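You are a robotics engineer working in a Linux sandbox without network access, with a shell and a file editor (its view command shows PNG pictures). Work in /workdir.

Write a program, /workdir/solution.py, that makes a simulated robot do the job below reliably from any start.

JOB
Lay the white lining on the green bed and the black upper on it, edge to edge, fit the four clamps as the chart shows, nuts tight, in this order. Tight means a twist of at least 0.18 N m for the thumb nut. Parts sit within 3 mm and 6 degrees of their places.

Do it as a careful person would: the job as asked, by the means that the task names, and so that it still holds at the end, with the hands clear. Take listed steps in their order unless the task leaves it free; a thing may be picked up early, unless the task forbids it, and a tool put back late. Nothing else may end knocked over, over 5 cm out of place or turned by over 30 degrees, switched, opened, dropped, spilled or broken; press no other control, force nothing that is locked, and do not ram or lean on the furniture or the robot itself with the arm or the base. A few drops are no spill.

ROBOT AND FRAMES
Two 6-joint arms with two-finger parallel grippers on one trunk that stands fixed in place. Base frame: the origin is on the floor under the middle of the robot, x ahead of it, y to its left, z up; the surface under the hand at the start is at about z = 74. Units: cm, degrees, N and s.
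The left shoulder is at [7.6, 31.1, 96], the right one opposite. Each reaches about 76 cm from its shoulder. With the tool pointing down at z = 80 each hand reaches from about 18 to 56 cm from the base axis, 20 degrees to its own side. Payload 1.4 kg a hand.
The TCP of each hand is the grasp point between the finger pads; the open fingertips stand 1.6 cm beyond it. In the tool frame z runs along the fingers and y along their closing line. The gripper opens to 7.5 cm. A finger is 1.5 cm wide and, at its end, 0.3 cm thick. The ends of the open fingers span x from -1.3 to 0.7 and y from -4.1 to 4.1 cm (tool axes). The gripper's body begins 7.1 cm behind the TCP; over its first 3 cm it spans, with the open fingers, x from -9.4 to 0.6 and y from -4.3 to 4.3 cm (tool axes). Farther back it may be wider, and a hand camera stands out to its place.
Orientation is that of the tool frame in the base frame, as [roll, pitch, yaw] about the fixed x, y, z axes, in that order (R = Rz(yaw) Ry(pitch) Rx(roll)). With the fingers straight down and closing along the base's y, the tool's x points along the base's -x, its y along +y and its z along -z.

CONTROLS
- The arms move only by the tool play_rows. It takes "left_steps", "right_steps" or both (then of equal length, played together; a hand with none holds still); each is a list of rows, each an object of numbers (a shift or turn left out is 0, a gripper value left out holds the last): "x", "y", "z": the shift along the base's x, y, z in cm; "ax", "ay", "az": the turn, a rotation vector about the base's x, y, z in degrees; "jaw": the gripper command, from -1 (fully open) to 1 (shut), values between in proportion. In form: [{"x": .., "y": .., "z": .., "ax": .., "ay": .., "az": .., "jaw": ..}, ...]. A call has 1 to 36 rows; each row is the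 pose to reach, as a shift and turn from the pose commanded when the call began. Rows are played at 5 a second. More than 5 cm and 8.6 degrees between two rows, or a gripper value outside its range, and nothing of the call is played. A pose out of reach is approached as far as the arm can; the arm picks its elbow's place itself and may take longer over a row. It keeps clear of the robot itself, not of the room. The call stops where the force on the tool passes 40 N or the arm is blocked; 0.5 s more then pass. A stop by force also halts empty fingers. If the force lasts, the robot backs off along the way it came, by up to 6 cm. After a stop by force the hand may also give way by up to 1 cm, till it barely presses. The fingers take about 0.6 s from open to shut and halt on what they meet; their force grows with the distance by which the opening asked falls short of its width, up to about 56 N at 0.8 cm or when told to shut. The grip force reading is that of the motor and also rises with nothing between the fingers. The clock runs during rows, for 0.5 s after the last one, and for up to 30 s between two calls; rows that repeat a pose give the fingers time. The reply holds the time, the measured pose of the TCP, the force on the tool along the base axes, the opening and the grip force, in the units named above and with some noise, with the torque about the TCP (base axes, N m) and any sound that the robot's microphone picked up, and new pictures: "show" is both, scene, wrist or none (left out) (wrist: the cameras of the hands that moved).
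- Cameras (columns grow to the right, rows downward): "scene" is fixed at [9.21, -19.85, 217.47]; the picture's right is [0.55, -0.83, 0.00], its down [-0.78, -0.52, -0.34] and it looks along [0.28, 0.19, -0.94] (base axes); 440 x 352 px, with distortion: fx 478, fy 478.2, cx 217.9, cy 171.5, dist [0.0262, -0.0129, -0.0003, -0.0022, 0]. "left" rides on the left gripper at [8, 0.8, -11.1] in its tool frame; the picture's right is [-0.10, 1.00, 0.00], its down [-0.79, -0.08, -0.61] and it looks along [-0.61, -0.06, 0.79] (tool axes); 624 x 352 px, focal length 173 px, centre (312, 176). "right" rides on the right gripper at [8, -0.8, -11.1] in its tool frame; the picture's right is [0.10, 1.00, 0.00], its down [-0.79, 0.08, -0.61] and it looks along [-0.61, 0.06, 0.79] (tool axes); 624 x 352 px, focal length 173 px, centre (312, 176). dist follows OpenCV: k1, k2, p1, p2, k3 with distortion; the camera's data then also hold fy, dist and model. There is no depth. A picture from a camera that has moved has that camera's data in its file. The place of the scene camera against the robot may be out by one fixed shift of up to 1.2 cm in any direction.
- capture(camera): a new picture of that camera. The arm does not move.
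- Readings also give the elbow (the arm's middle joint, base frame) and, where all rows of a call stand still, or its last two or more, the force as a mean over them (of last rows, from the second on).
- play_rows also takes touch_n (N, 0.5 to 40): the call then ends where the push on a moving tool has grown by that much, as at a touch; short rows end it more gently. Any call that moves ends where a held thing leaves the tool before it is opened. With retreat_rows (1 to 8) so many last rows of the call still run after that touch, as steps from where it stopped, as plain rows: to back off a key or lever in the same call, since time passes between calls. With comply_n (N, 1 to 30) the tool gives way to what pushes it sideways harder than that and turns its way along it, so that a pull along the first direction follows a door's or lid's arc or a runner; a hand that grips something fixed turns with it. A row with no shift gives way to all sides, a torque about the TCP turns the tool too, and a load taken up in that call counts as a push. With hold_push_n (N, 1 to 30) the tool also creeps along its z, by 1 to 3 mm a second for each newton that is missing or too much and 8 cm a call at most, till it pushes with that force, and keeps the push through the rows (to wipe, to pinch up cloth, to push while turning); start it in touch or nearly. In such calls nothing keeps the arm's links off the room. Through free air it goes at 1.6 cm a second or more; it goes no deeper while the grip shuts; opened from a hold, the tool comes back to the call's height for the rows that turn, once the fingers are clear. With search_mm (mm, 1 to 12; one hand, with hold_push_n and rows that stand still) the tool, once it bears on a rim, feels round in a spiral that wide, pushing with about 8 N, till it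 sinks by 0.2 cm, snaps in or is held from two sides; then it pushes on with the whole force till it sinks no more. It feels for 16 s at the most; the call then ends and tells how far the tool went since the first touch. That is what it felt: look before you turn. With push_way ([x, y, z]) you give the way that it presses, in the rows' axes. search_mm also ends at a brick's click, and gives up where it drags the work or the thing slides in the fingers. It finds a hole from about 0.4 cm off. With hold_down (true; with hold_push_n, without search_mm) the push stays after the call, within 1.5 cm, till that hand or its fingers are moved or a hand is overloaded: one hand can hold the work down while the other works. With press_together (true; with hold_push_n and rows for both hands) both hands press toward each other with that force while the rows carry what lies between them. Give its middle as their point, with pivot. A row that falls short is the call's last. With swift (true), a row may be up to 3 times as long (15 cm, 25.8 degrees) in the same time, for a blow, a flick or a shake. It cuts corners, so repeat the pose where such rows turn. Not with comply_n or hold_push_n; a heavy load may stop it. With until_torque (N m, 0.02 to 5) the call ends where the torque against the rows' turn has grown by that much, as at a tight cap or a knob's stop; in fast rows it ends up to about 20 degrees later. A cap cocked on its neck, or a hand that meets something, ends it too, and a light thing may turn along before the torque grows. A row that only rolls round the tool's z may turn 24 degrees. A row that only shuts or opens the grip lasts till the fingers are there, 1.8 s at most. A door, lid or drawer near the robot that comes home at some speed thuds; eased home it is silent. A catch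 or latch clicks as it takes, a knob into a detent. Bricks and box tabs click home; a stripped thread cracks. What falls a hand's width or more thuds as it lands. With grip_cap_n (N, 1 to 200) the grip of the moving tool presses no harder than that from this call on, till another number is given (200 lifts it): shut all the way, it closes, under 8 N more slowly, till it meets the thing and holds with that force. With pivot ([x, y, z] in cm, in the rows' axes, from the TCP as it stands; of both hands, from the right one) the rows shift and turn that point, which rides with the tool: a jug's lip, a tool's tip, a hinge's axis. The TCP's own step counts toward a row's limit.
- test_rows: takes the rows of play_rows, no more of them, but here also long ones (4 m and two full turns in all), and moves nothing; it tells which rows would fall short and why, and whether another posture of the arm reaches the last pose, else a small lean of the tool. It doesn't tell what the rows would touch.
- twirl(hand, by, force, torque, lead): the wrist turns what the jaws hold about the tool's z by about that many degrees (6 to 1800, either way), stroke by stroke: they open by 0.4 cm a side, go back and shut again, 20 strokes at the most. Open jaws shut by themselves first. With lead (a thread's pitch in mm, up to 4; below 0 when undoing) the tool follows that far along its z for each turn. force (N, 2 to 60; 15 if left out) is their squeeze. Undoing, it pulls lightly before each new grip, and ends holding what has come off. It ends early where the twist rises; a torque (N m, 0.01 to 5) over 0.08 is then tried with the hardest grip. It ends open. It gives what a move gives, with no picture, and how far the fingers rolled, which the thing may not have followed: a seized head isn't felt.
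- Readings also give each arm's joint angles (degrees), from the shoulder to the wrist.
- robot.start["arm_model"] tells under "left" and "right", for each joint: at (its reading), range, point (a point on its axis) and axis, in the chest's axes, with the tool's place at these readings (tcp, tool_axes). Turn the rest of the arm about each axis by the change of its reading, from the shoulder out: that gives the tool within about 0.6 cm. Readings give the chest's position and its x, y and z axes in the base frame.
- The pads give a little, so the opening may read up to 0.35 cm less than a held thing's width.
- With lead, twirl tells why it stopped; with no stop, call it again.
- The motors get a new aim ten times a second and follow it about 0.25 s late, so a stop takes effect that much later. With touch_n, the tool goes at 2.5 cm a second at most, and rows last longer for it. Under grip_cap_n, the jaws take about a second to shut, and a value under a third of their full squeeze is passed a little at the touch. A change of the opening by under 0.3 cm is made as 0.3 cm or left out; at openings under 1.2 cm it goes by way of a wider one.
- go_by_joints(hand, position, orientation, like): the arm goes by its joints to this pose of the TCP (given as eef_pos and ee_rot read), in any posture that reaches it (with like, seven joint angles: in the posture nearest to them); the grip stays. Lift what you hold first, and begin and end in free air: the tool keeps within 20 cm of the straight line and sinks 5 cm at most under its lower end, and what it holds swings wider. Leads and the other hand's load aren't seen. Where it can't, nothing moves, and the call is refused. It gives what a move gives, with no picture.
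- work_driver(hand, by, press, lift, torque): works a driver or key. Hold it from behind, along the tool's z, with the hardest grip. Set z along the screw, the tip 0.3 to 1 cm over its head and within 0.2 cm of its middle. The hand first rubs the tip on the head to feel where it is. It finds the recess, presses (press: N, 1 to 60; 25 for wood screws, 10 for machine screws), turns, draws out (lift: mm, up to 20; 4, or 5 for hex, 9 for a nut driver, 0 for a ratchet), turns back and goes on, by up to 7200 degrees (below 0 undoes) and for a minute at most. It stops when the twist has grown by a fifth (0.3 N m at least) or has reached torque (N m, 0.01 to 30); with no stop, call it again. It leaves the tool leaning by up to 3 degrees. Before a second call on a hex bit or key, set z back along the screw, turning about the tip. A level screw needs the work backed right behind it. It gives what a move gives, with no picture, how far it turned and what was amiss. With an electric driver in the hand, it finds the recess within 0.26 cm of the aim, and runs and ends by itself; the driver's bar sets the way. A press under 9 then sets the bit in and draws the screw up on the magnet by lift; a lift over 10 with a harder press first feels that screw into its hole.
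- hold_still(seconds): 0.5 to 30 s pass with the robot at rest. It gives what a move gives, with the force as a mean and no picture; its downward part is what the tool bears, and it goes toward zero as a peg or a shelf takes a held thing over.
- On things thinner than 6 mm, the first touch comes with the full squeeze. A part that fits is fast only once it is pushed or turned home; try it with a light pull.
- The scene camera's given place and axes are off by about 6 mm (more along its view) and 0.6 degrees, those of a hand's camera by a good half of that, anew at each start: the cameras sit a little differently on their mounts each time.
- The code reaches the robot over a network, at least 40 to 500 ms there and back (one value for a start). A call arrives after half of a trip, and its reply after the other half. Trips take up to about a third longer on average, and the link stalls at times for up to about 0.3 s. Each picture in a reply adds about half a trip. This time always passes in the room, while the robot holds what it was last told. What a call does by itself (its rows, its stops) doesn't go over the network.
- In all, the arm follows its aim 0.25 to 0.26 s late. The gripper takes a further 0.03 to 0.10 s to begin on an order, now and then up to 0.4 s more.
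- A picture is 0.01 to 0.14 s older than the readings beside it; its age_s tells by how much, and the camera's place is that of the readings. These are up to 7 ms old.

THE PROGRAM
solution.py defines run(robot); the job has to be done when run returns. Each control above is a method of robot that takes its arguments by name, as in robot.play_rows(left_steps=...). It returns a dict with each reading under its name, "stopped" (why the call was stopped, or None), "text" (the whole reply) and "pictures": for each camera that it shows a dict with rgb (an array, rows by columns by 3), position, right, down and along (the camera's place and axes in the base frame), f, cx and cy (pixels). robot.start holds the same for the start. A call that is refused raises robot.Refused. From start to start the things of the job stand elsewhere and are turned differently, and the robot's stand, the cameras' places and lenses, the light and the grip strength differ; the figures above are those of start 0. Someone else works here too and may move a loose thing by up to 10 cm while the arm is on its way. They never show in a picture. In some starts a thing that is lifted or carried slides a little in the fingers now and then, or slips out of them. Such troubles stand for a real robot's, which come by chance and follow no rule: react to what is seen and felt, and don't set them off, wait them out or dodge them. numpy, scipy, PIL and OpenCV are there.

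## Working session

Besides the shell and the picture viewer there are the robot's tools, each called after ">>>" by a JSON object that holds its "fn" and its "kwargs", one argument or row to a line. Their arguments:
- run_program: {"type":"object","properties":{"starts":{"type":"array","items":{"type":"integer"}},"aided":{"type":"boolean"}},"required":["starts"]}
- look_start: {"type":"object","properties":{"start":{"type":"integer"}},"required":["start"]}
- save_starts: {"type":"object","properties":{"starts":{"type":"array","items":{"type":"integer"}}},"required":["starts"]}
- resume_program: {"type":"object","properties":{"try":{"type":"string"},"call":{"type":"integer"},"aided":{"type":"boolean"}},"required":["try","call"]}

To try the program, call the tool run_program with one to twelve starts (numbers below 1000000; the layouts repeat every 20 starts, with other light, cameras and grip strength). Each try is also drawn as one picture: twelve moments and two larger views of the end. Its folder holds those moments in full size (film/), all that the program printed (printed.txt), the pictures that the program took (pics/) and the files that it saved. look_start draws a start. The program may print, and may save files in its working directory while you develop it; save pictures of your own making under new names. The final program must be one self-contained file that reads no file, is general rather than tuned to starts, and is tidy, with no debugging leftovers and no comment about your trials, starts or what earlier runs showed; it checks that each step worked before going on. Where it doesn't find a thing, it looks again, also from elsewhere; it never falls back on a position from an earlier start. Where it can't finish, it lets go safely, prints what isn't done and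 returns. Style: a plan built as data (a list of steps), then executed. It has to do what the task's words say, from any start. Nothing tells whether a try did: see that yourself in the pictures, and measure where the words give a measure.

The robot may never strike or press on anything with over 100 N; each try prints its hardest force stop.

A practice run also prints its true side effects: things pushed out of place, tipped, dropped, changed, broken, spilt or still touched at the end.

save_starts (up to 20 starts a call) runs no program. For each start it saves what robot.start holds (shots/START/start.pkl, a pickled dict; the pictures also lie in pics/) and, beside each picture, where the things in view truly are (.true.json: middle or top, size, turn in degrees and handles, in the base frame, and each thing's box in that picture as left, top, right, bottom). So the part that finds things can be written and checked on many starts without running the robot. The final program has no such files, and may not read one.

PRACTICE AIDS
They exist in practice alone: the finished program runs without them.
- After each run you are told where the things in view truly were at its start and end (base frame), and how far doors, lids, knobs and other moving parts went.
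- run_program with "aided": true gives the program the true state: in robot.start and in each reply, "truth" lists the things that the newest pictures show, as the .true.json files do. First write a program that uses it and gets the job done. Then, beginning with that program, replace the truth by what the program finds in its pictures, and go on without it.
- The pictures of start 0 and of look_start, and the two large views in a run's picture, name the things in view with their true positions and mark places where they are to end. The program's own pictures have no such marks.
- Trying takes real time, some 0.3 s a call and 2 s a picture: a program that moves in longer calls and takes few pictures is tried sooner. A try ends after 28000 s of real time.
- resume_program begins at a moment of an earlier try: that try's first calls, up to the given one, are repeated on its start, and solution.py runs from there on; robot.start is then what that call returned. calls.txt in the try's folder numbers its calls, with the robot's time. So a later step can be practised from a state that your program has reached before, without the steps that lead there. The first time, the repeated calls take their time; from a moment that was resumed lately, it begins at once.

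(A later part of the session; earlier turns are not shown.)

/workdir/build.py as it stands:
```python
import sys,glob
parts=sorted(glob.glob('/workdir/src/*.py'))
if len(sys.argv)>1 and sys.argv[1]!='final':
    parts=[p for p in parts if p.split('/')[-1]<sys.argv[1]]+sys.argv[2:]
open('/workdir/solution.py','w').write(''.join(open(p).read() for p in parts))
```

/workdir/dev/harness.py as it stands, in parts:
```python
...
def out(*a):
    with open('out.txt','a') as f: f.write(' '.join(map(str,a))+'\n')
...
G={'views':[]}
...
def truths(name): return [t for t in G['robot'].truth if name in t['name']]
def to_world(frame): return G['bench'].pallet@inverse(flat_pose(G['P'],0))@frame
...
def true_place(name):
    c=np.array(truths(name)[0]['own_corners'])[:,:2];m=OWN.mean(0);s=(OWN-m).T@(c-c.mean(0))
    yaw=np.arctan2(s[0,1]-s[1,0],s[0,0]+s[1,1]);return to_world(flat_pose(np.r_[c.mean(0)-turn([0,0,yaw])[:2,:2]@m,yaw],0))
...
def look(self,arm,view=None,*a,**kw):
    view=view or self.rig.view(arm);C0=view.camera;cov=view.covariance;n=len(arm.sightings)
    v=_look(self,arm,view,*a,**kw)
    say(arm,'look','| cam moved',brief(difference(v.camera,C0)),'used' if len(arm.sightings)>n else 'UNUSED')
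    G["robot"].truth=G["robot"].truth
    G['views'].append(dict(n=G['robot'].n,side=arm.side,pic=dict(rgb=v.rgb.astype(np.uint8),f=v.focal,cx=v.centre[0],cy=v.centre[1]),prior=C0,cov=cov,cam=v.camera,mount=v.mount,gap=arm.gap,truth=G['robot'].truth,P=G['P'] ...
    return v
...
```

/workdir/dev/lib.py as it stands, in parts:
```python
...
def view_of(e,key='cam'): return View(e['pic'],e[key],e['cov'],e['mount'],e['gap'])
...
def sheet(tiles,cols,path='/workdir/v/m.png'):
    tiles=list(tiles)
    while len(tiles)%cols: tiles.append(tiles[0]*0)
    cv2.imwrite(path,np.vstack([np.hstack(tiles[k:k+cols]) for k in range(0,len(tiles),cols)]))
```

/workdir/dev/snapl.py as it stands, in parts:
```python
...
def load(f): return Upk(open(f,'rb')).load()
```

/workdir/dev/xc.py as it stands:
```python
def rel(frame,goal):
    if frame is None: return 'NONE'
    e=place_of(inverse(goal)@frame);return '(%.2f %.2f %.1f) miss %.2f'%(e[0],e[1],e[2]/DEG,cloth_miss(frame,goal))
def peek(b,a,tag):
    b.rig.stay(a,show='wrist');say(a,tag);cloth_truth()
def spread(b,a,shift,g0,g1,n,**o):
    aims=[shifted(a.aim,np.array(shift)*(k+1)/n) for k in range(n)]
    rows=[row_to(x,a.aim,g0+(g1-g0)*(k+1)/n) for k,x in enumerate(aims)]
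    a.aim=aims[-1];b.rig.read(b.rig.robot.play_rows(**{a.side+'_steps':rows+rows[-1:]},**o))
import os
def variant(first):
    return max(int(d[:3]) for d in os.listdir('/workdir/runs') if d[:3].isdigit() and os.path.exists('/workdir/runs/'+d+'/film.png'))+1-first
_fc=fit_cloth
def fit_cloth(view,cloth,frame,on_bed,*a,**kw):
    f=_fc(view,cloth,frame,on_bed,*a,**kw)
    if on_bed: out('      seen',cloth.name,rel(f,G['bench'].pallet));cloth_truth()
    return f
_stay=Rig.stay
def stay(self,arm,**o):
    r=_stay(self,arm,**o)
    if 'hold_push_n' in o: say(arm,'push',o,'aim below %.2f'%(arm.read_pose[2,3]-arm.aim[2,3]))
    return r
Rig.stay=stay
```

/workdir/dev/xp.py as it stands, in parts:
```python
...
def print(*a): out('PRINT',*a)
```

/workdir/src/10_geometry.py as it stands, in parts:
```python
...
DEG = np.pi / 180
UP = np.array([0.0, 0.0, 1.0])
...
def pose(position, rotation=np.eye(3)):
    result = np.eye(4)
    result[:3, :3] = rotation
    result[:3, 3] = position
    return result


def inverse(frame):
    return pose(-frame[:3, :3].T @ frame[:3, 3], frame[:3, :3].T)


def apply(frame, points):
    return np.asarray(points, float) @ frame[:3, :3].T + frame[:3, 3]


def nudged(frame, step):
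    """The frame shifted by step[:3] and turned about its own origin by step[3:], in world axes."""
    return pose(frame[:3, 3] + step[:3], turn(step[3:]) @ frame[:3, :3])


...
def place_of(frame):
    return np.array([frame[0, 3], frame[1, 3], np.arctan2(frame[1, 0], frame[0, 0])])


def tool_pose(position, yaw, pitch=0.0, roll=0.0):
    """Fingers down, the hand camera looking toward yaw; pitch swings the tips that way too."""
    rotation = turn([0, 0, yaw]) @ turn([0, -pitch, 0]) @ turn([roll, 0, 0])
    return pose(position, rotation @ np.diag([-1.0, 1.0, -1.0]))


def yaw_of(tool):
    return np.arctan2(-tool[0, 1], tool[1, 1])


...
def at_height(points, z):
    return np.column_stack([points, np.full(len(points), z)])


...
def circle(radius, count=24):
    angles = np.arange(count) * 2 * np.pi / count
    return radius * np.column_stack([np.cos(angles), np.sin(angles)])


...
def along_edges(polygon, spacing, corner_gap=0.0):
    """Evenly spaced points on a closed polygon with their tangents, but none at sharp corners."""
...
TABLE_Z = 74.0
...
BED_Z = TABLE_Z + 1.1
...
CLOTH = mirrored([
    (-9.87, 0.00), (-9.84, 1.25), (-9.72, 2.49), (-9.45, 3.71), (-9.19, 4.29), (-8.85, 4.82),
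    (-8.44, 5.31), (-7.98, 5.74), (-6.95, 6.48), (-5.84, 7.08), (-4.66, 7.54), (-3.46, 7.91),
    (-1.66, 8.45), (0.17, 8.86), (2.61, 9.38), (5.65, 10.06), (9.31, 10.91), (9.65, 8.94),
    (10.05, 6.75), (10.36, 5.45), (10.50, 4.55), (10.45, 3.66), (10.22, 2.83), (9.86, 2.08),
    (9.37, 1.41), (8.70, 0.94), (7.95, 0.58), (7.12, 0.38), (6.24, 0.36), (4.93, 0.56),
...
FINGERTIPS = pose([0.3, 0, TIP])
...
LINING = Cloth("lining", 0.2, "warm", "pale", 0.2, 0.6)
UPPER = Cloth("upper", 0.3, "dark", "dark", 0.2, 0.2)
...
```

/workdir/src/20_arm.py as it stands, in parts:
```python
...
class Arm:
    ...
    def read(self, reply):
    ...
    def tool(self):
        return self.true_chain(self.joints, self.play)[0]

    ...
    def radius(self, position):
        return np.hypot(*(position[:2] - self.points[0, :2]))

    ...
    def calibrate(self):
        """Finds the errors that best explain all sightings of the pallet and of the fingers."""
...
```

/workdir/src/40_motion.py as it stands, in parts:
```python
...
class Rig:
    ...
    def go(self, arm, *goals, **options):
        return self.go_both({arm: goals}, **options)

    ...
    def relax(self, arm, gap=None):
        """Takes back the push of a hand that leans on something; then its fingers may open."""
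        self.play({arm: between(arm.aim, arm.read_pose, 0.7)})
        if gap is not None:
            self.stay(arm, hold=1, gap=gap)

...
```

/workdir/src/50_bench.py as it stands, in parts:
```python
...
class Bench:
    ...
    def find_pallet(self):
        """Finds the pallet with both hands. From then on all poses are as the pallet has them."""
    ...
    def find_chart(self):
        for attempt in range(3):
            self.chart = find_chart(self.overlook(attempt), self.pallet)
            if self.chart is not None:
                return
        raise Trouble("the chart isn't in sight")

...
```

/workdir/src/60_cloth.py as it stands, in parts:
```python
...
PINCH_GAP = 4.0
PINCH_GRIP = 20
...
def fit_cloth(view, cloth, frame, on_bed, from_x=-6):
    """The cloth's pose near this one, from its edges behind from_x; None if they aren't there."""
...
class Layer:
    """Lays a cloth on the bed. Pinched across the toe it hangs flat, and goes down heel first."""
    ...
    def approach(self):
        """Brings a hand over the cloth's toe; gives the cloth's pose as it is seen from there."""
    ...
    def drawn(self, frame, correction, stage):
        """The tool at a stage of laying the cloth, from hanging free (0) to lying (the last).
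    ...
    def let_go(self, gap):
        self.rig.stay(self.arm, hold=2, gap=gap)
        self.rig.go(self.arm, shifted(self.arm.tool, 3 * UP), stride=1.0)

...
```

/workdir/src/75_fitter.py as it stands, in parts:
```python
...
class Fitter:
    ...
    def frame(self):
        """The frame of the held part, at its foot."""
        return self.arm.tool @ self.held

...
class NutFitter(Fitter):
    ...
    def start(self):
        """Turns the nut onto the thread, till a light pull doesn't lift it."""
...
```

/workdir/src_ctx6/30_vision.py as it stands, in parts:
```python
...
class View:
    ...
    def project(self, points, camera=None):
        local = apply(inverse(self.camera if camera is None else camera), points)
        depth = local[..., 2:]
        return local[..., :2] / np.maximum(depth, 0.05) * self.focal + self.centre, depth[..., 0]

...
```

```bash
cd /workdir && cat dev/lib.py; cat src/30_vision.py; ls runs | awk -F_ '{print $1}' | uniq -c | tail -22 | tr '\n' ' '
```

```text
import pickle,numpy as np,glob,json,sys,time
exec(''.join(open(p).read() for p in sorted(glob.glob('/workdir/src/*.py'))))
np.set_printoptions(precision=2,suppress=True,linewidth=200)
def surveys():
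    for f in sorted(glob.glob('/workdir/runs/02[78]_*/views.pkl')):
        d=pickle.load(open(f,'rb'))
        if len(d['log'])>5: yield f.split('/')[-2],d
def view_of(e,key='cam'): return View(e['pic'],e[key],e['cov'],e['mount'],e['gap'])
def true_frame(t):
    return flat_pose([*t['centre'][:2],t['yaw']*DEG+np.pi],t['centre'][2]-t['size'][2]/2)@pose([0.1*('clamp' in t['name']),0,0])
def tile(v,c,half=30,K=5,marks=(),label='',gamma=0.8):
    x0,y0=np.round(np.array(c)-half).astype(int)
    im=cv2.warpAffine(v.rgb.astype(np.uint8)[:,:,::-1],np.float32([[K,0,-x0*K+0.],[0,K,-y0*K+0.]]),(int(2*half*K),int(2*half*K)),flags=cv2.INTER_CUBIC)
    im=(255*(im/255.)**gamma).astype(np.uint8)
    for px,col in marks:
        for q in (np.array(px)-[x0,y0])*K: cv2.circle(im,tuple(np.round(np.clip(q,-1e4,1e4)).astype(int)),1,col,-1)
    cv2.putText(im,label,(2,12),0,0.4,(0,255,255),1)
    return im
def sheet(tiles,cols,path='/workdir/v/m.png'):
    tiles=list(tiles)
    while len(tiles)%cols: tiles.append(tiles[0]*0)
    cv2.imwrite(path,np.vstack([np.hstack(tiles[k:k+cols]) for k in range(0,len(tiles),cols)]))


# ---------------------------------------------------------------- pictures

def hand_solids(gap):
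    """Convex point sets in the tool frame that make up the hand as its camera sees it."""
    finger = np.vstack([FINGER, [(-5.5, 0, -5.3), (0.7, 0, -5.3), (0.7, 2.6, -6.6)]])
    finger = finger + [0, gap / 2, 0]
    body = [(x, y, z) for x in (-9, 0.9) for y in (-5.0, 5.0) for z in (-5.9, -12)]
    return [finger, finger * [1, -1, 1], np.array(body)]


class View:
    """A hand camera's picture, with the camera's pose as far as it is known."""

    def __init__(self, picture, camera, covariance, mount, gap):
        self.rgb = picture["rgb"].astype(np.float32)
        self.focal = picture["f"]
        self.centre = np.array([picture["cx"], picture["cy"]], float)
        self.camera, self.covariance, self.mount, self.gap = camera, covariance, mount, gap
        red, green, blue = cv2.split(self.rgb)
        warm = (red + green) / 2 - blue
        self.channels = {
            "green": green - (red + blue) / 2,
            "dark": -(red + green + blue) / 3,
            "warm": warm,
            "steel": cv2.GaussianBlur(warm, (0, 0), 0.7),
            "red": red - (green + blue) / 2,
            "brass": np.minimum(red, green) - blue,
            "pale": red,
        }
        self.hidden = np.zeros(red.shape, np.uint8)
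        for solid in hand_solids(gap):
            self.hide(solid, mount)

    @property
    def tool(self):
        return self.camera @ inverse(self.mount)

    def hide(self, solid, camera=None, border=3):
        """Leaves the part of the picture that a convex solid covers out of all searches."""
        pixels, depth = self.project(solid, camera)
        if depth.min() > 0.3:
            hull = cv2.convexHull(np.round(np.clip(pixels, -4000, 4000)).astype(np.int32))
            cv2.fillConvexPoly(self.hidden, hull, 1)
            cv2.polylines(self.hidden, [hull], True, 1, 2 * border)

    def project(self, points, camera=None):
        local = apply(inverse(self.camera if camera is None else camera), points)
        depth = local[..., 2:]
        return local[..., :2] / np.maximum(depth, 0.05) * self.focal + self.centre, depth[..., 0]

    def on_plane(self, pixels, z):
        """Where the rays through these pixels meet a level plane; nan where they don't."""
        flat = (np.asarray(pixels, float) - self.centre) / self.focal
        rays = np.concatenate([flat, np.ones(flat.shape[:-1] + (1,))], -1) @ self.camera[:3, :3].T
        reach = (z - self.camera[2, 3]) / np.where(rays[..., 2:] < -0.05, rays[..., 2:], np.nan)
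        return self.camera[:3, 3] + rays * reach

    def shows(self, pixels, masked=True):
        height, width = self.hidden.shape
        inside = ((pixels > 3) & (pixels < [width - 4, height - 4])).all(-1)
        if not masked:
            return inside
        index = np.clip(np.round(pixels), 0, [width - 1, height - 1]).astype(int)
        return inside & (self.hidden[index[..., 1], index[..., 0]] == 0)

    @staticmethod
    def sample(image, pixels):
        if not pixels.size:
            return np.zeros(pixels.shape[:-1] + image.shape[2:])
        grid = np.ascontiguousarray(pixels, np.float32).reshape(len(pixels), -1, 2)
        values = cv2.remap(image, grid, None, cv2.INTER_LINEAR, borderMode=cv2.BORDER_REPLICATE)
        return values.reshape(pixels.shape[:-1] + image.shape[2:])

    def edges(self, channel, pixels, normals, reach):
        """Along each outward normal, where the channel falls most steeply, and how steeply."""
        runs = np.arange(-reach - 2, reach + 2.01, 0.5)
        across = np.column_stack([-normals[:, 1], normals[:, 0]])
        profile = sum(self.sample(self.channels[channel], (pixels + k * across)[:, None]
                                  + runs[None, :, None] * normals[:, None]) for k in (-1, 0, 1))
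        fall = ndimage.gaussian_filter1d(profile / 3, 1.6, axis=1, order=1) * -2
        best = fall[:, 4:-4].argmax(1) + 4
        before, peak, after = (fall[np.arange(len(best)), best + k] for k in (-1, 0, 1))
        fine = 0.5 * (before - after) / np.minimum(before - 2 * peak + after, -1e-6)
        offsets = runs[best] + 0.5 * np.clip(fine, -1, 1)
        return offsets, np.where((peak >= before) & (peak >= after), peak, 0)

    def tint(self, channel):
        """A colour channel as a share of the brightness, so that shadows count for little."""
        if channel == "dark":
            return -np.log(12 - self.channels["dark"]) / 2
        return self.channels[channel] / (12 - self.channels["dark"])


LEAST_FALL = {"green": 3.0, "dark": 7.0, "warm": 2.5, "steel": 1.2, "red": 4.0, "brass": 4.0,
              "pale": 7.0}
EDGE_NOISE = 0.6


class Body:
    """A rigid thing whose outline is sought in a picture.

    Its outline is a function of the eye's position in the body's frame that gives points and
    tangents, running counterclockwise round the thing as the eye sees it. The spread says how
    far its pose may be off, by a step in world axes; without one it is fixed.
    """

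    def __init__(self, frame, outline, channel, spread=None, masked=True, check=None):
        self.frame = self.expected = frame
        self.outline, self.channel, self.masked, self.check = outline, channel, masked, check
        self.spread = None if spread is None else np.maximum(spread, 1e-5)
        self.in_view = self.matched = self.closeness = 0

    def measure(self, view, reach):
        """Finds the outline's edges near where they are expected."""
        self.points, tangents = self.outline(apply(inverse(self.frame), view.camera[:3, 3]))
        world = apply(self.frame, self.points)
        pixels, depth = view.project(world)
        ahead = view.project(apply(self.frame, self.points + 0.02 * tangents))[0] - pixels
        self.normals = unit(np.column_stack([-ahead[:, 1], ahead[:, 0]]))
        self.visible = (depth > 3) & view.shows(pixels, self.masked)
        pixels = np.where(self.visible[:, None], pixels, 0)
        offsets, fall = view.edges(self.channel, pixels, self.normals, reach)
        self.found = pixels + offsets[:, None] * self.normals
        self.good = (self.visible & (fall > LEAST_FALL[self.channel])
                     & view.shows(self.found, self.masked))
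        if self.check:
            self.good &= self.check(view, self.found, self.normals)

    def linearise(self, view):
        """Each edge's miss in pixels, with its slopes by the camera's step and by the body's."""
        world = apply(self.frame, self.points[self.good])
        pixels, depth = view.project(world)
        normals = self.normals[self.good]
        misses = ((self.found[self.good] - pixels) * normals).sum(1)
        inward = -((pixels - view.centre) * normals).sum(1)
        slopes = np.column_stack([normals * view.focal, inward]) / depth[:, None]
        slopes = slopes @ view.camera[:3, :3].T
        by_camera = -np.hstack([slopes, cross(world - view.camera[:3, 3], slopes)])
        by_body = np.hstack([slopes, cross(world - self.frame[:3, 3], slopes)])
        self.in_view, self.matched = self.visible.sum(), (np.abs(misses) < 1.0).sum()
        self.closeness = (1 / (1 + misses ** 2)).sum()
        return misses, by_camera, by_body

    @property
    def match(self):
        return self.matched / max(self.in_view, 1)


def fit(view, bodies, reaches, move_camera=True):
    """Moves the camera and the loose bodies till their outlines lie on the picture's edges.

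    Returns what the picture alone says of the camera: a pose and its information matrix.
    """
    loose = [body for body in bodies if body.spread is not None]
    size = 6 + 6 * len(loose)
    expected = view.camera
    prior = np.linalg.inv(view.covariance) if move_camera else 1e10 * np.eye(6)
    for reach in reaches:
        for body in bodies:
            body.measure(view, reach)
        for _ in range(3):
            normal, pull = np.zeros((size, size)), np.zeros(size)
            for body in bodies:
                misses, by_camera, by_body = body.linearise(view)
                slopes = np.zeros((len(misses), size))
                slopes[:, :6] = by_camera
                if body in loose:
                    own = slice(6 + 6 * loose.index(body), 12 + 6 * loose.index(body))
                    slopes[:, own] = by_body
                    normal[own, own] += np.diag(body.spread ** -2.0)
                    pull[own] += difference(body.expected, body.frame) / body.spread ** 2
                scale = max(0.5, reach / 4)
                weights = 1 / (1 + (misses / scale) ** 2) / max(EDGE_NOISE, scale) ** 2
                normal += slopes.T @ (slopes * weights[:, None])
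                pull += slopes.T @ (misses * weights)
            seen = (normal.copy(), pull.copy(), view.camera)
            normal[:6, :6] += prior
            pull[:6] += prior @ difference(expected, view.camera)
            step = np.linalg.solve(normal, pull)
            view.camera = nudged(view.camera, step[:6])
            for k, body in enumerate(loose):
                body.frame = nudged(body.frame, step[6 + 6 * k:12 + 6 * k])
    if move_camera:
        view.covariance = np.linalg.inv(normal)[:6, :6]
    normal, pull, camera = seen
    share = normal[:6, 6:] @ np.linalg.inv(normal[6:, 6:])
    information = normal[:6, :6] - share @ normal[6:, :6]
    damping = np.diag([1.0] * 3 + [400.0] * 3)
    step = np.linalg.solve(information + damping, pull[:6] - share @ pull[6:])
    return nudged(camera, step), information


def flat_outline(polygon, spacing, wall=0.0, where=None):
    """The top of a flat thing, or the part of it where a test holds.

    On its near side it shows its wall, which is that high; with None that side is left out.
    """
    points, tangents = (at_height(part, 0) for part in along_edges(polygon, spacing, 0.6))
    if where:
        points, tangents = points[where(points)], tangents[where(points)]

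    def outline(eye):
        far = cross(points - eye, tangents)[:, 2] > 0
        if wall is None:
            return points[far], tangents[far]
        return points - np.outer(~far, wall * UP), tangents
    return outline


def finger_outline(gap):
    points, tangents = [], []
    for first, count in ((0, 16), (1, 4), (3, 8), (4, 12)):
        side = FINGER[first + 1] - FINGER[first]
        points += [FINGER[first] + side * k for k in np.linspace(0.15, 0.88, count)]
        tangents += [-unit(side)] * count
    points = np.array(points) + [0, gap / 2, 0]
    mirror = np.array([1, -1, 1])
    both = np.vstack([points, points * mirror]), np.vstack([tangents, tangents * -mirror])
    return lambda eye: both


BED_OUTLINE = flat_outline(BED, 0.6)
PLATE_OUTLINE = flat_outline(PLATE, 1.2, wall=None)


def green_beside(way):
    """A test that keeps the edges with a broad green inside (way -1) or outside (way 1)."""
    def check(view, pixels, normals):
        beside = pixels[:, None] + way * np.array([[1.5], [3.0]]) * normals[:, None]
        return (view.sample(view.tint("green"), beside) > 0.17).all(1)
    return check


def flat_spread(shift, yaw):
    return np.array([shift, shift, 0.01, 0, 0, yaw])


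def find_flat(view, image, polygon, z, middle, reach, yaws=np.arange(0, 360, 10) * DEG):
    """Where, within reach of the middle, a flat shape stands out best as bright in the image.

    The image is laid out on the plane, and the shape's inside is compared with a band round it.
    Gives the place, or None if nothing stands out.
    """
    cell, half = 0.5, 32
    runs = np.arange(-int(reach / cell) - half, int(reach / cell) + half + 1) * cell
    grid = np.stack(np.meshgrid(middle[0] + runs, middle[1] + runs), -1)
    pixels, depth = view.project(np.dstack([grid, np.full(grid.shape[:2], z)]))
    seen = (view.shows(pixels) & (depth > 3)).astype(np.float32)
    values = view.sample(image, pixels)
    layers = cv2.merge([seen, seen * values, seen * values ** 2])
    best = (1.0, None)
    for yaw in yaws:
        corners = polygon @ turn([0, 0, yaw])[:2, :2].T / cell + half
        shape = cv2.fillPoly(np.zeros((2 * half + 1,) * 2, np.float32),
                             [np.round(corners * 16).astype(np.int32)], 1, shift=4)
        share, means, variance = 1, [], 0.02 ** 2
        for area in (shape - cv2.erode(shape, np.ones((9, 9))),
                     cv2.dilate(shape, np.ones((7, 7))) - shape):
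            sums = cv2.filter2D(layers, -1, area / area.sum())[half:-half, half:-half]
            count = np.maximum(sums[..., 0], 1e-3)
            means.append(sums[..., 1] / count)
            variance = variance + np.maximum(sums[..., 2] / count - means[-1] ** 2, 0)
            share = np.minimum(share, count)
        score = (means[0] - means[1]) / np.sqrt(variance) * np.clip(2.5 * share - 0.5, 0, 1)
        if score.max() > best[0]:
            where = np.unravel_index(score.argmax(), score.shape)
            best = (score.max(), np.r_[grid[half:-half, half:-half][where], yaw])
    return best[1]
      1 037       1 038       1 039       1 040       2 041       1 042       1 043       1 044       1 045       4 046       1 047       1 048       1 049       1 050       1 051       1 052       1 053       1 054       1 055       1 056       6 057       6 058 
```

```bash
cd /workdir && cat > dev/t_lay.py <<'EOF'
exec(open('/workdir/dev/lib.py').read())
def views(run): return pickle.load(open('/workdir/runs/%s/views.pkl'%run,'rb'))
if __name__=='__main__':
    T=[]
    for run,n in [('058_start2',128),('058_start9',120),('058_start4',122),('058_start13',151),('058_start2',131),('058_start2',135)]:
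        e=[e for e in views(run) if e['n']==n][0]; v=view_of(e)
        im=(255*(v.rgb[:,:,::-1]/255)**0.55).astype(np.uint8).copy()
        px=v.project(apply(e['pallet'],at_height(along_edges(CLOTH,0.5)[0],BED_Z+.5)))[0]
        im=cv2.resize(im,None,fx=2,fy=2,interpolation=cv2.INTER_CUBIC)
        for q in px*2+0.5: cv2.circle(im,tuple(np.round(q).astype(int)),1,(0,0,255),-1)
        T.append(im[0:600,270:1000])
    sheet(T,2)
EOF
python3 dev/t_lay.py
```

```text
(no output)
```

View /workdir/v/m.png

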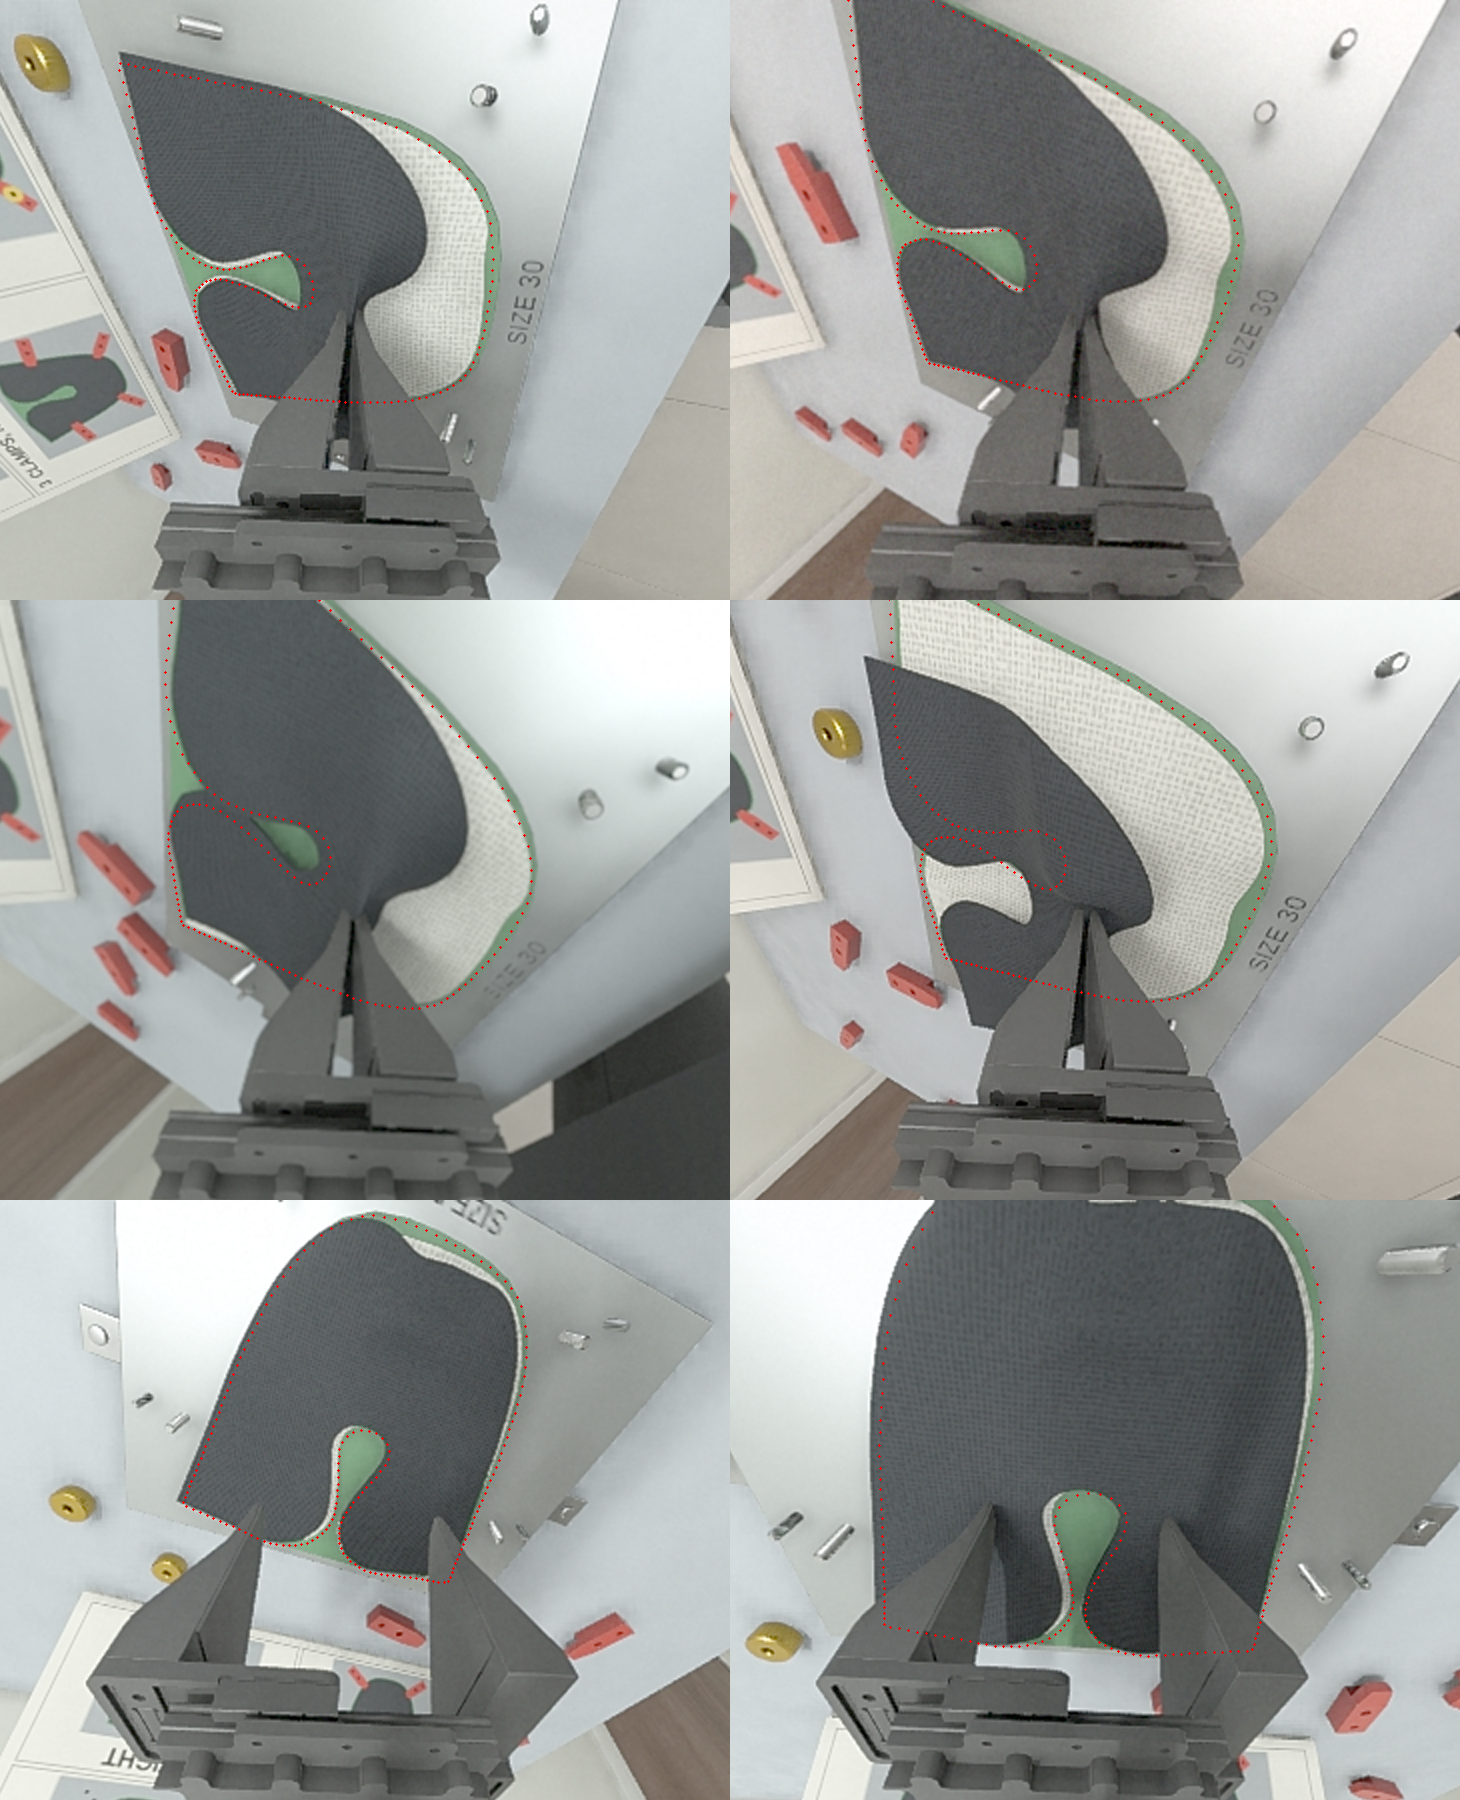

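```bash
cd /workdir && cat > dev/t_lay2.py <<'EOF'
exec(open('/workdir/dev/t_lay.py').read().split("if __name__")[0])
OWN=np.array([(9.3,-10.9),(9.3,10.9),(-8.8,4.8),(-8.8,-4.8)])
def tr(e,name):
    t=[t for t in e['truth'] if name in t['name']]
    if not t: return None
    t=t[0];return np.array(t['own_corners'])[:,:2]-e['P'][:2]-OWN,np.array(t['centre'][:2])-e['P'][:2]-[1,0],t['top_z']
def hanging():
    for d in sorted(glob.glob('/workdir/runs/05[78]_*/views.pkl')):
        run=d.split('/')[-2];V=views(run)
        for k,e in enumerate(V):
            if e['gap']<1:
                name='lining' if e['gap']<0.33 else 'upper'
                after=V[k+1] if k+1<len(V) and V[k+1]['gap']>1 else None
                yield run,e,name,after
if __name__=='__main__':
  for run,e,name,after in hanging():
    t=tr(e,name)
    if t is None or np.abs(t[0][:2]).max()>1.3 or name=='lining': continue
    c=LINING if name=='lining' else UPPER
    goal=e['pallet']@pose(UP*(BED_Z+0.2*(c is UPPER)))
    h=t[0][:2];s='%s %d %s true heel %s yaw %.1f splay %.2f |'%(run[2:],e['n'],name[0],h.mean(0),(h[0,0]-h[1,0])/21.8/DEG,h[1,1]-h[0,1])
    for fx in (-2,1,2.5,4):
        f=fit_cloth(view_of(e),c,goal,True,from_x=fx)
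        if f is None: s+=' NONE';continue
        p=place_of(inverse(goal)@f);s+=' (%.2f %.2f %.1f)'%(p[0],p[1],p[2]/DEG)
    if after: s+=' AFTER %s'%tr(after,name)[1]
    print(s)
EOF
python3 dev/t_lay2.py
```

```text
8_start2 120 u true heel [-0.4  -0.27] yaw 4.2 splay 0.50 | (-0.18 -0.66 3.5) (-0.20 -0.72 3.8) (-0.21 -0.79 4.1) (-0.23 -0.82 4.3)
8_start2 124 u true heel [-0.45 -0.32] yaw 1.8 splay 0.60 | (-0.19 -0.31 0.9) (-0.21 -0.37 1.2) (-0.23 -0.44 1.6) (-0.25 -0.46 1.7)
8_start2 128 u true heel [-0.45 -0.27] yaw 0.8 splay 0.50 | (-0.20 -0.06 -0.2) (-0.23 -0.13 0.2) (-0.24 -0.18 0.5) (-0.27 -0.21 0.6) AFTER [-0.2  -0.42]
8_start3 121 u true heel [-0.2  -0.22] yaw 4.2 splay 0.40 | (0.01 -0.56 3.2) (0.01 -0.60 3.4) (0.00 -0.66 3.7) (-0.01 -0.68 3.7)
8_start3 125 u true heel [-0.5  -0.47] yaw 1.1 splay 0.50 | (-0.26 -0.28 0.1) (-0.27 -0.32 0.3) (-0.28 -0.36 0.5) (-0.29 -0.38 0.5) AFTER [-0.2  -0.72]
8_start4 108 u true heel [-0.45 -0.07] yaw -1.8 splay -0.70 | (-0.46 0.74 -3.2) (-0.47 0.71 -3.0) (0.20 -0.57 2.3) (0.20 -0.58 2.3)
8_start4 112 u true heel [-0.25 -0.32] yaw 0.8 splay -0.60 | (0.21 0.39 -5.7) (0.23 -0.90 2.9) (0.23 -0.89 2.9) (0.23 -0.91 2.9)
8_start4 115 u true heel [-0.5   0.23] yaw 2.6 splay -1.10 | (-0.68 0.39 2.6) (-0.68 0.36 2.7) (0.01 -0.77 6.5) (0.01 -0.77 6.5)
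8_start4 118 u true heel [-0.   -0.27] yaw 2.1 splay -1.10 | (-0.19 -0.01 1.8) (-0.12 -0.28 1.2) (0.22 -1.23 2.8) (0.22 -1.25 2.8)
8_start4 122 u true heel [-0.25 -0.37] yaw 0.8 splay -1.10 | (-0.38 0.12 0.7) (-0.30 -0.14 0.1) (0.18 -0.98 3.8) (0.18 -0.98 3.8)
8_start4 125 u true heel [ 0.05 -0.47] yaw 0.8 splay -1.30 | NONE (-0.10 -0.25 0.1) (0.31 -1.07 2.5) (0.31 -1.08 2.5)
8_start4 129 u true heel [ 0.05 -0.52] yaw 0.3 splay -1.40 | NONE (-0.13 -0.22 -0.6) (0.29 -1.34 1.6) (0.29 -1.35 1.7) AFTER [ 0.8  -0.92]
8_start9 112 u true heel [ 0.95 -0.17] yaw 1.8 splay 0.10 | (0.89 -0.40 1.1) (0.91 -0.37 1.1) (0.92 -0.36 1.1) (0.92 -0.36 1.1)
8_start9 116 u true heel [-0.2   0.13] yaw 0.0 splay 0.10 | (-0.13 0.37 -0.5) (-0.11 0.31 -0.6) (-0.13 0.27 -0.5) (-0.14 0.25 -0.4)
8_start9 120 u true heel [-0.25 -0.17] yaw -0.3 splay 0.10 | (-0.15 -0.10 -0.5) (-0.14 -0.08 -0.6) (-0.14 -0.07 -0.6) (-0.14 -0.08 -0.6) AFTER [-0.1  -0.12]
```

```bash
cd /workdir && cp -r src src_ctx8 && cat > dev/x21.py <<'EOF'
def corners(name):
    return np.array(truths(name)[0]['own_corners'])
def tframe(name):
    f=true_place(name);f[2,3]=TABLE_Z;return f
COMBOS=[dict(x=-6,gap=4,push=9,pitch=0),dict(x=-6,gap=5,push=6,pitch=0),dict(x=-6,gap=5,push=9,pitch=0),dict(x=-6,gap=4,push=7,pitch=-14),
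        dict(x=-6,gap=5,push=7,pitch=-14),dict(x=-5.2,gap=5.5,push=7,pitch=0),dict(x=-5.2,gap=4,push=8,pitch=0),dict(x=-5.2,gap=6.5,push=7,pitch=-14)]
def experiment(b,st):
    global PINCH_GAP
    b.find_pallet();b.find_chart();b.calibrate('right')
    rng=np.random.default_rng(int(abs(G['robot'].start['right_eef_pos'][0])*1000))
    for k in rng.permutation(len(COMBOS))[:6]:
        c=COMBOS[k];PINCH_GAP=c['gap']
        L=Layer(b,UPPER)
        def hand(frame,x,z,tilt=0.0,y=0.0,twist=0.0):
            tips=nudged(tool_pose([x,y,z],L.yaw,c['pitch']*DEG),[0,0,0,0,-tilt*DEG,0])
            return frame@nudged(tips,[0,0,0,0,0,twist])@inverse(FINGERTIPS)
        L.hand=hand
        try:
            f=L.approach();a=L.arm;L.pinch_x=x=max(L.pinch_x,c['x'])
            t0=tframe('upper');top0=truths('upper')[0]['top_z']
            b.rig.go(a,L.hand(f,x,3),L.hand(f,x,0.6),gap=PINCH_GAP)
            b.rig.stay(a,hold=7,hold_push_n=c['push'])
            Q=inverse(f)@a.tool@FINGERTIPS;L.pinch_y=Q[1,3]
            s='T %d %s top0 %.1f r %.0f at %s yaw %.1f tilt %s'%(k,list(c.values()),top0,a.radius(a.tool[:3,3]),Q[:3,3],yaw_of(Q)/DEG,(Q[:2,2]/DEG).round(1))
            b.rig.stay(a,hold=1,hold_push_n=c['push'],gap=0,grip_cap_n=PINCH_GRIP,show='wrist');b.look(a)
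            d=apply(inverse(t0),apply(to_world(np.eye(4)),corners('upper')))[:,:2]-OWN
            s+=' gap %.2f %.0f | heel %s yaw %.1f toe %s'%(a.gap,a.grip,d[:2].mean(0),(d[0,0]-d[1,0])/21.8/DEG,d[2:].mean(0))
            if not L.holds:
                out(s,'FAIL');b.rig.relax(a);L.let_go(PINCH_GAP);continue
            b.rig.go(a,L.hand(f,x,2),L.hand(f,x+1,4,5),stride=1.5)
            b.rig.go(a,L.hand(f,x+5,10,20),L.drawn(f,np.zeros(3),0))
            stages=[L.drawn(f,np.zeros(3),i) for i in range(1,6)]
            b.rig.go(a,stages[0],hold=2)
            b.rig.go(a,*stages[1:],stride=1.2,show='wrist');b.look(a)
            d=apply(inverse(t0),apply(to_world(np.eye(4)),corners('upper')))[:,:2]-OWN
            out(s,'| LAID %s yaw %.1f splay %.1f gap %.2f'%(d[:2].mean(0),(d[0,0]-d[1,0])/21.8/DEG,d[1,1]-d[0,1],a.gap),'n',G['robot'].n)
            L.let_go(1.5)
        except Trouble as t: out('T',k,'trouble',t);b.rig.stay(L.arm,gap=4)
EOF
python3 build.py 99 dev/harness.py dev/xc.py dev/x21.py && python3 -c "import solution"
```

```text
(no output)
```

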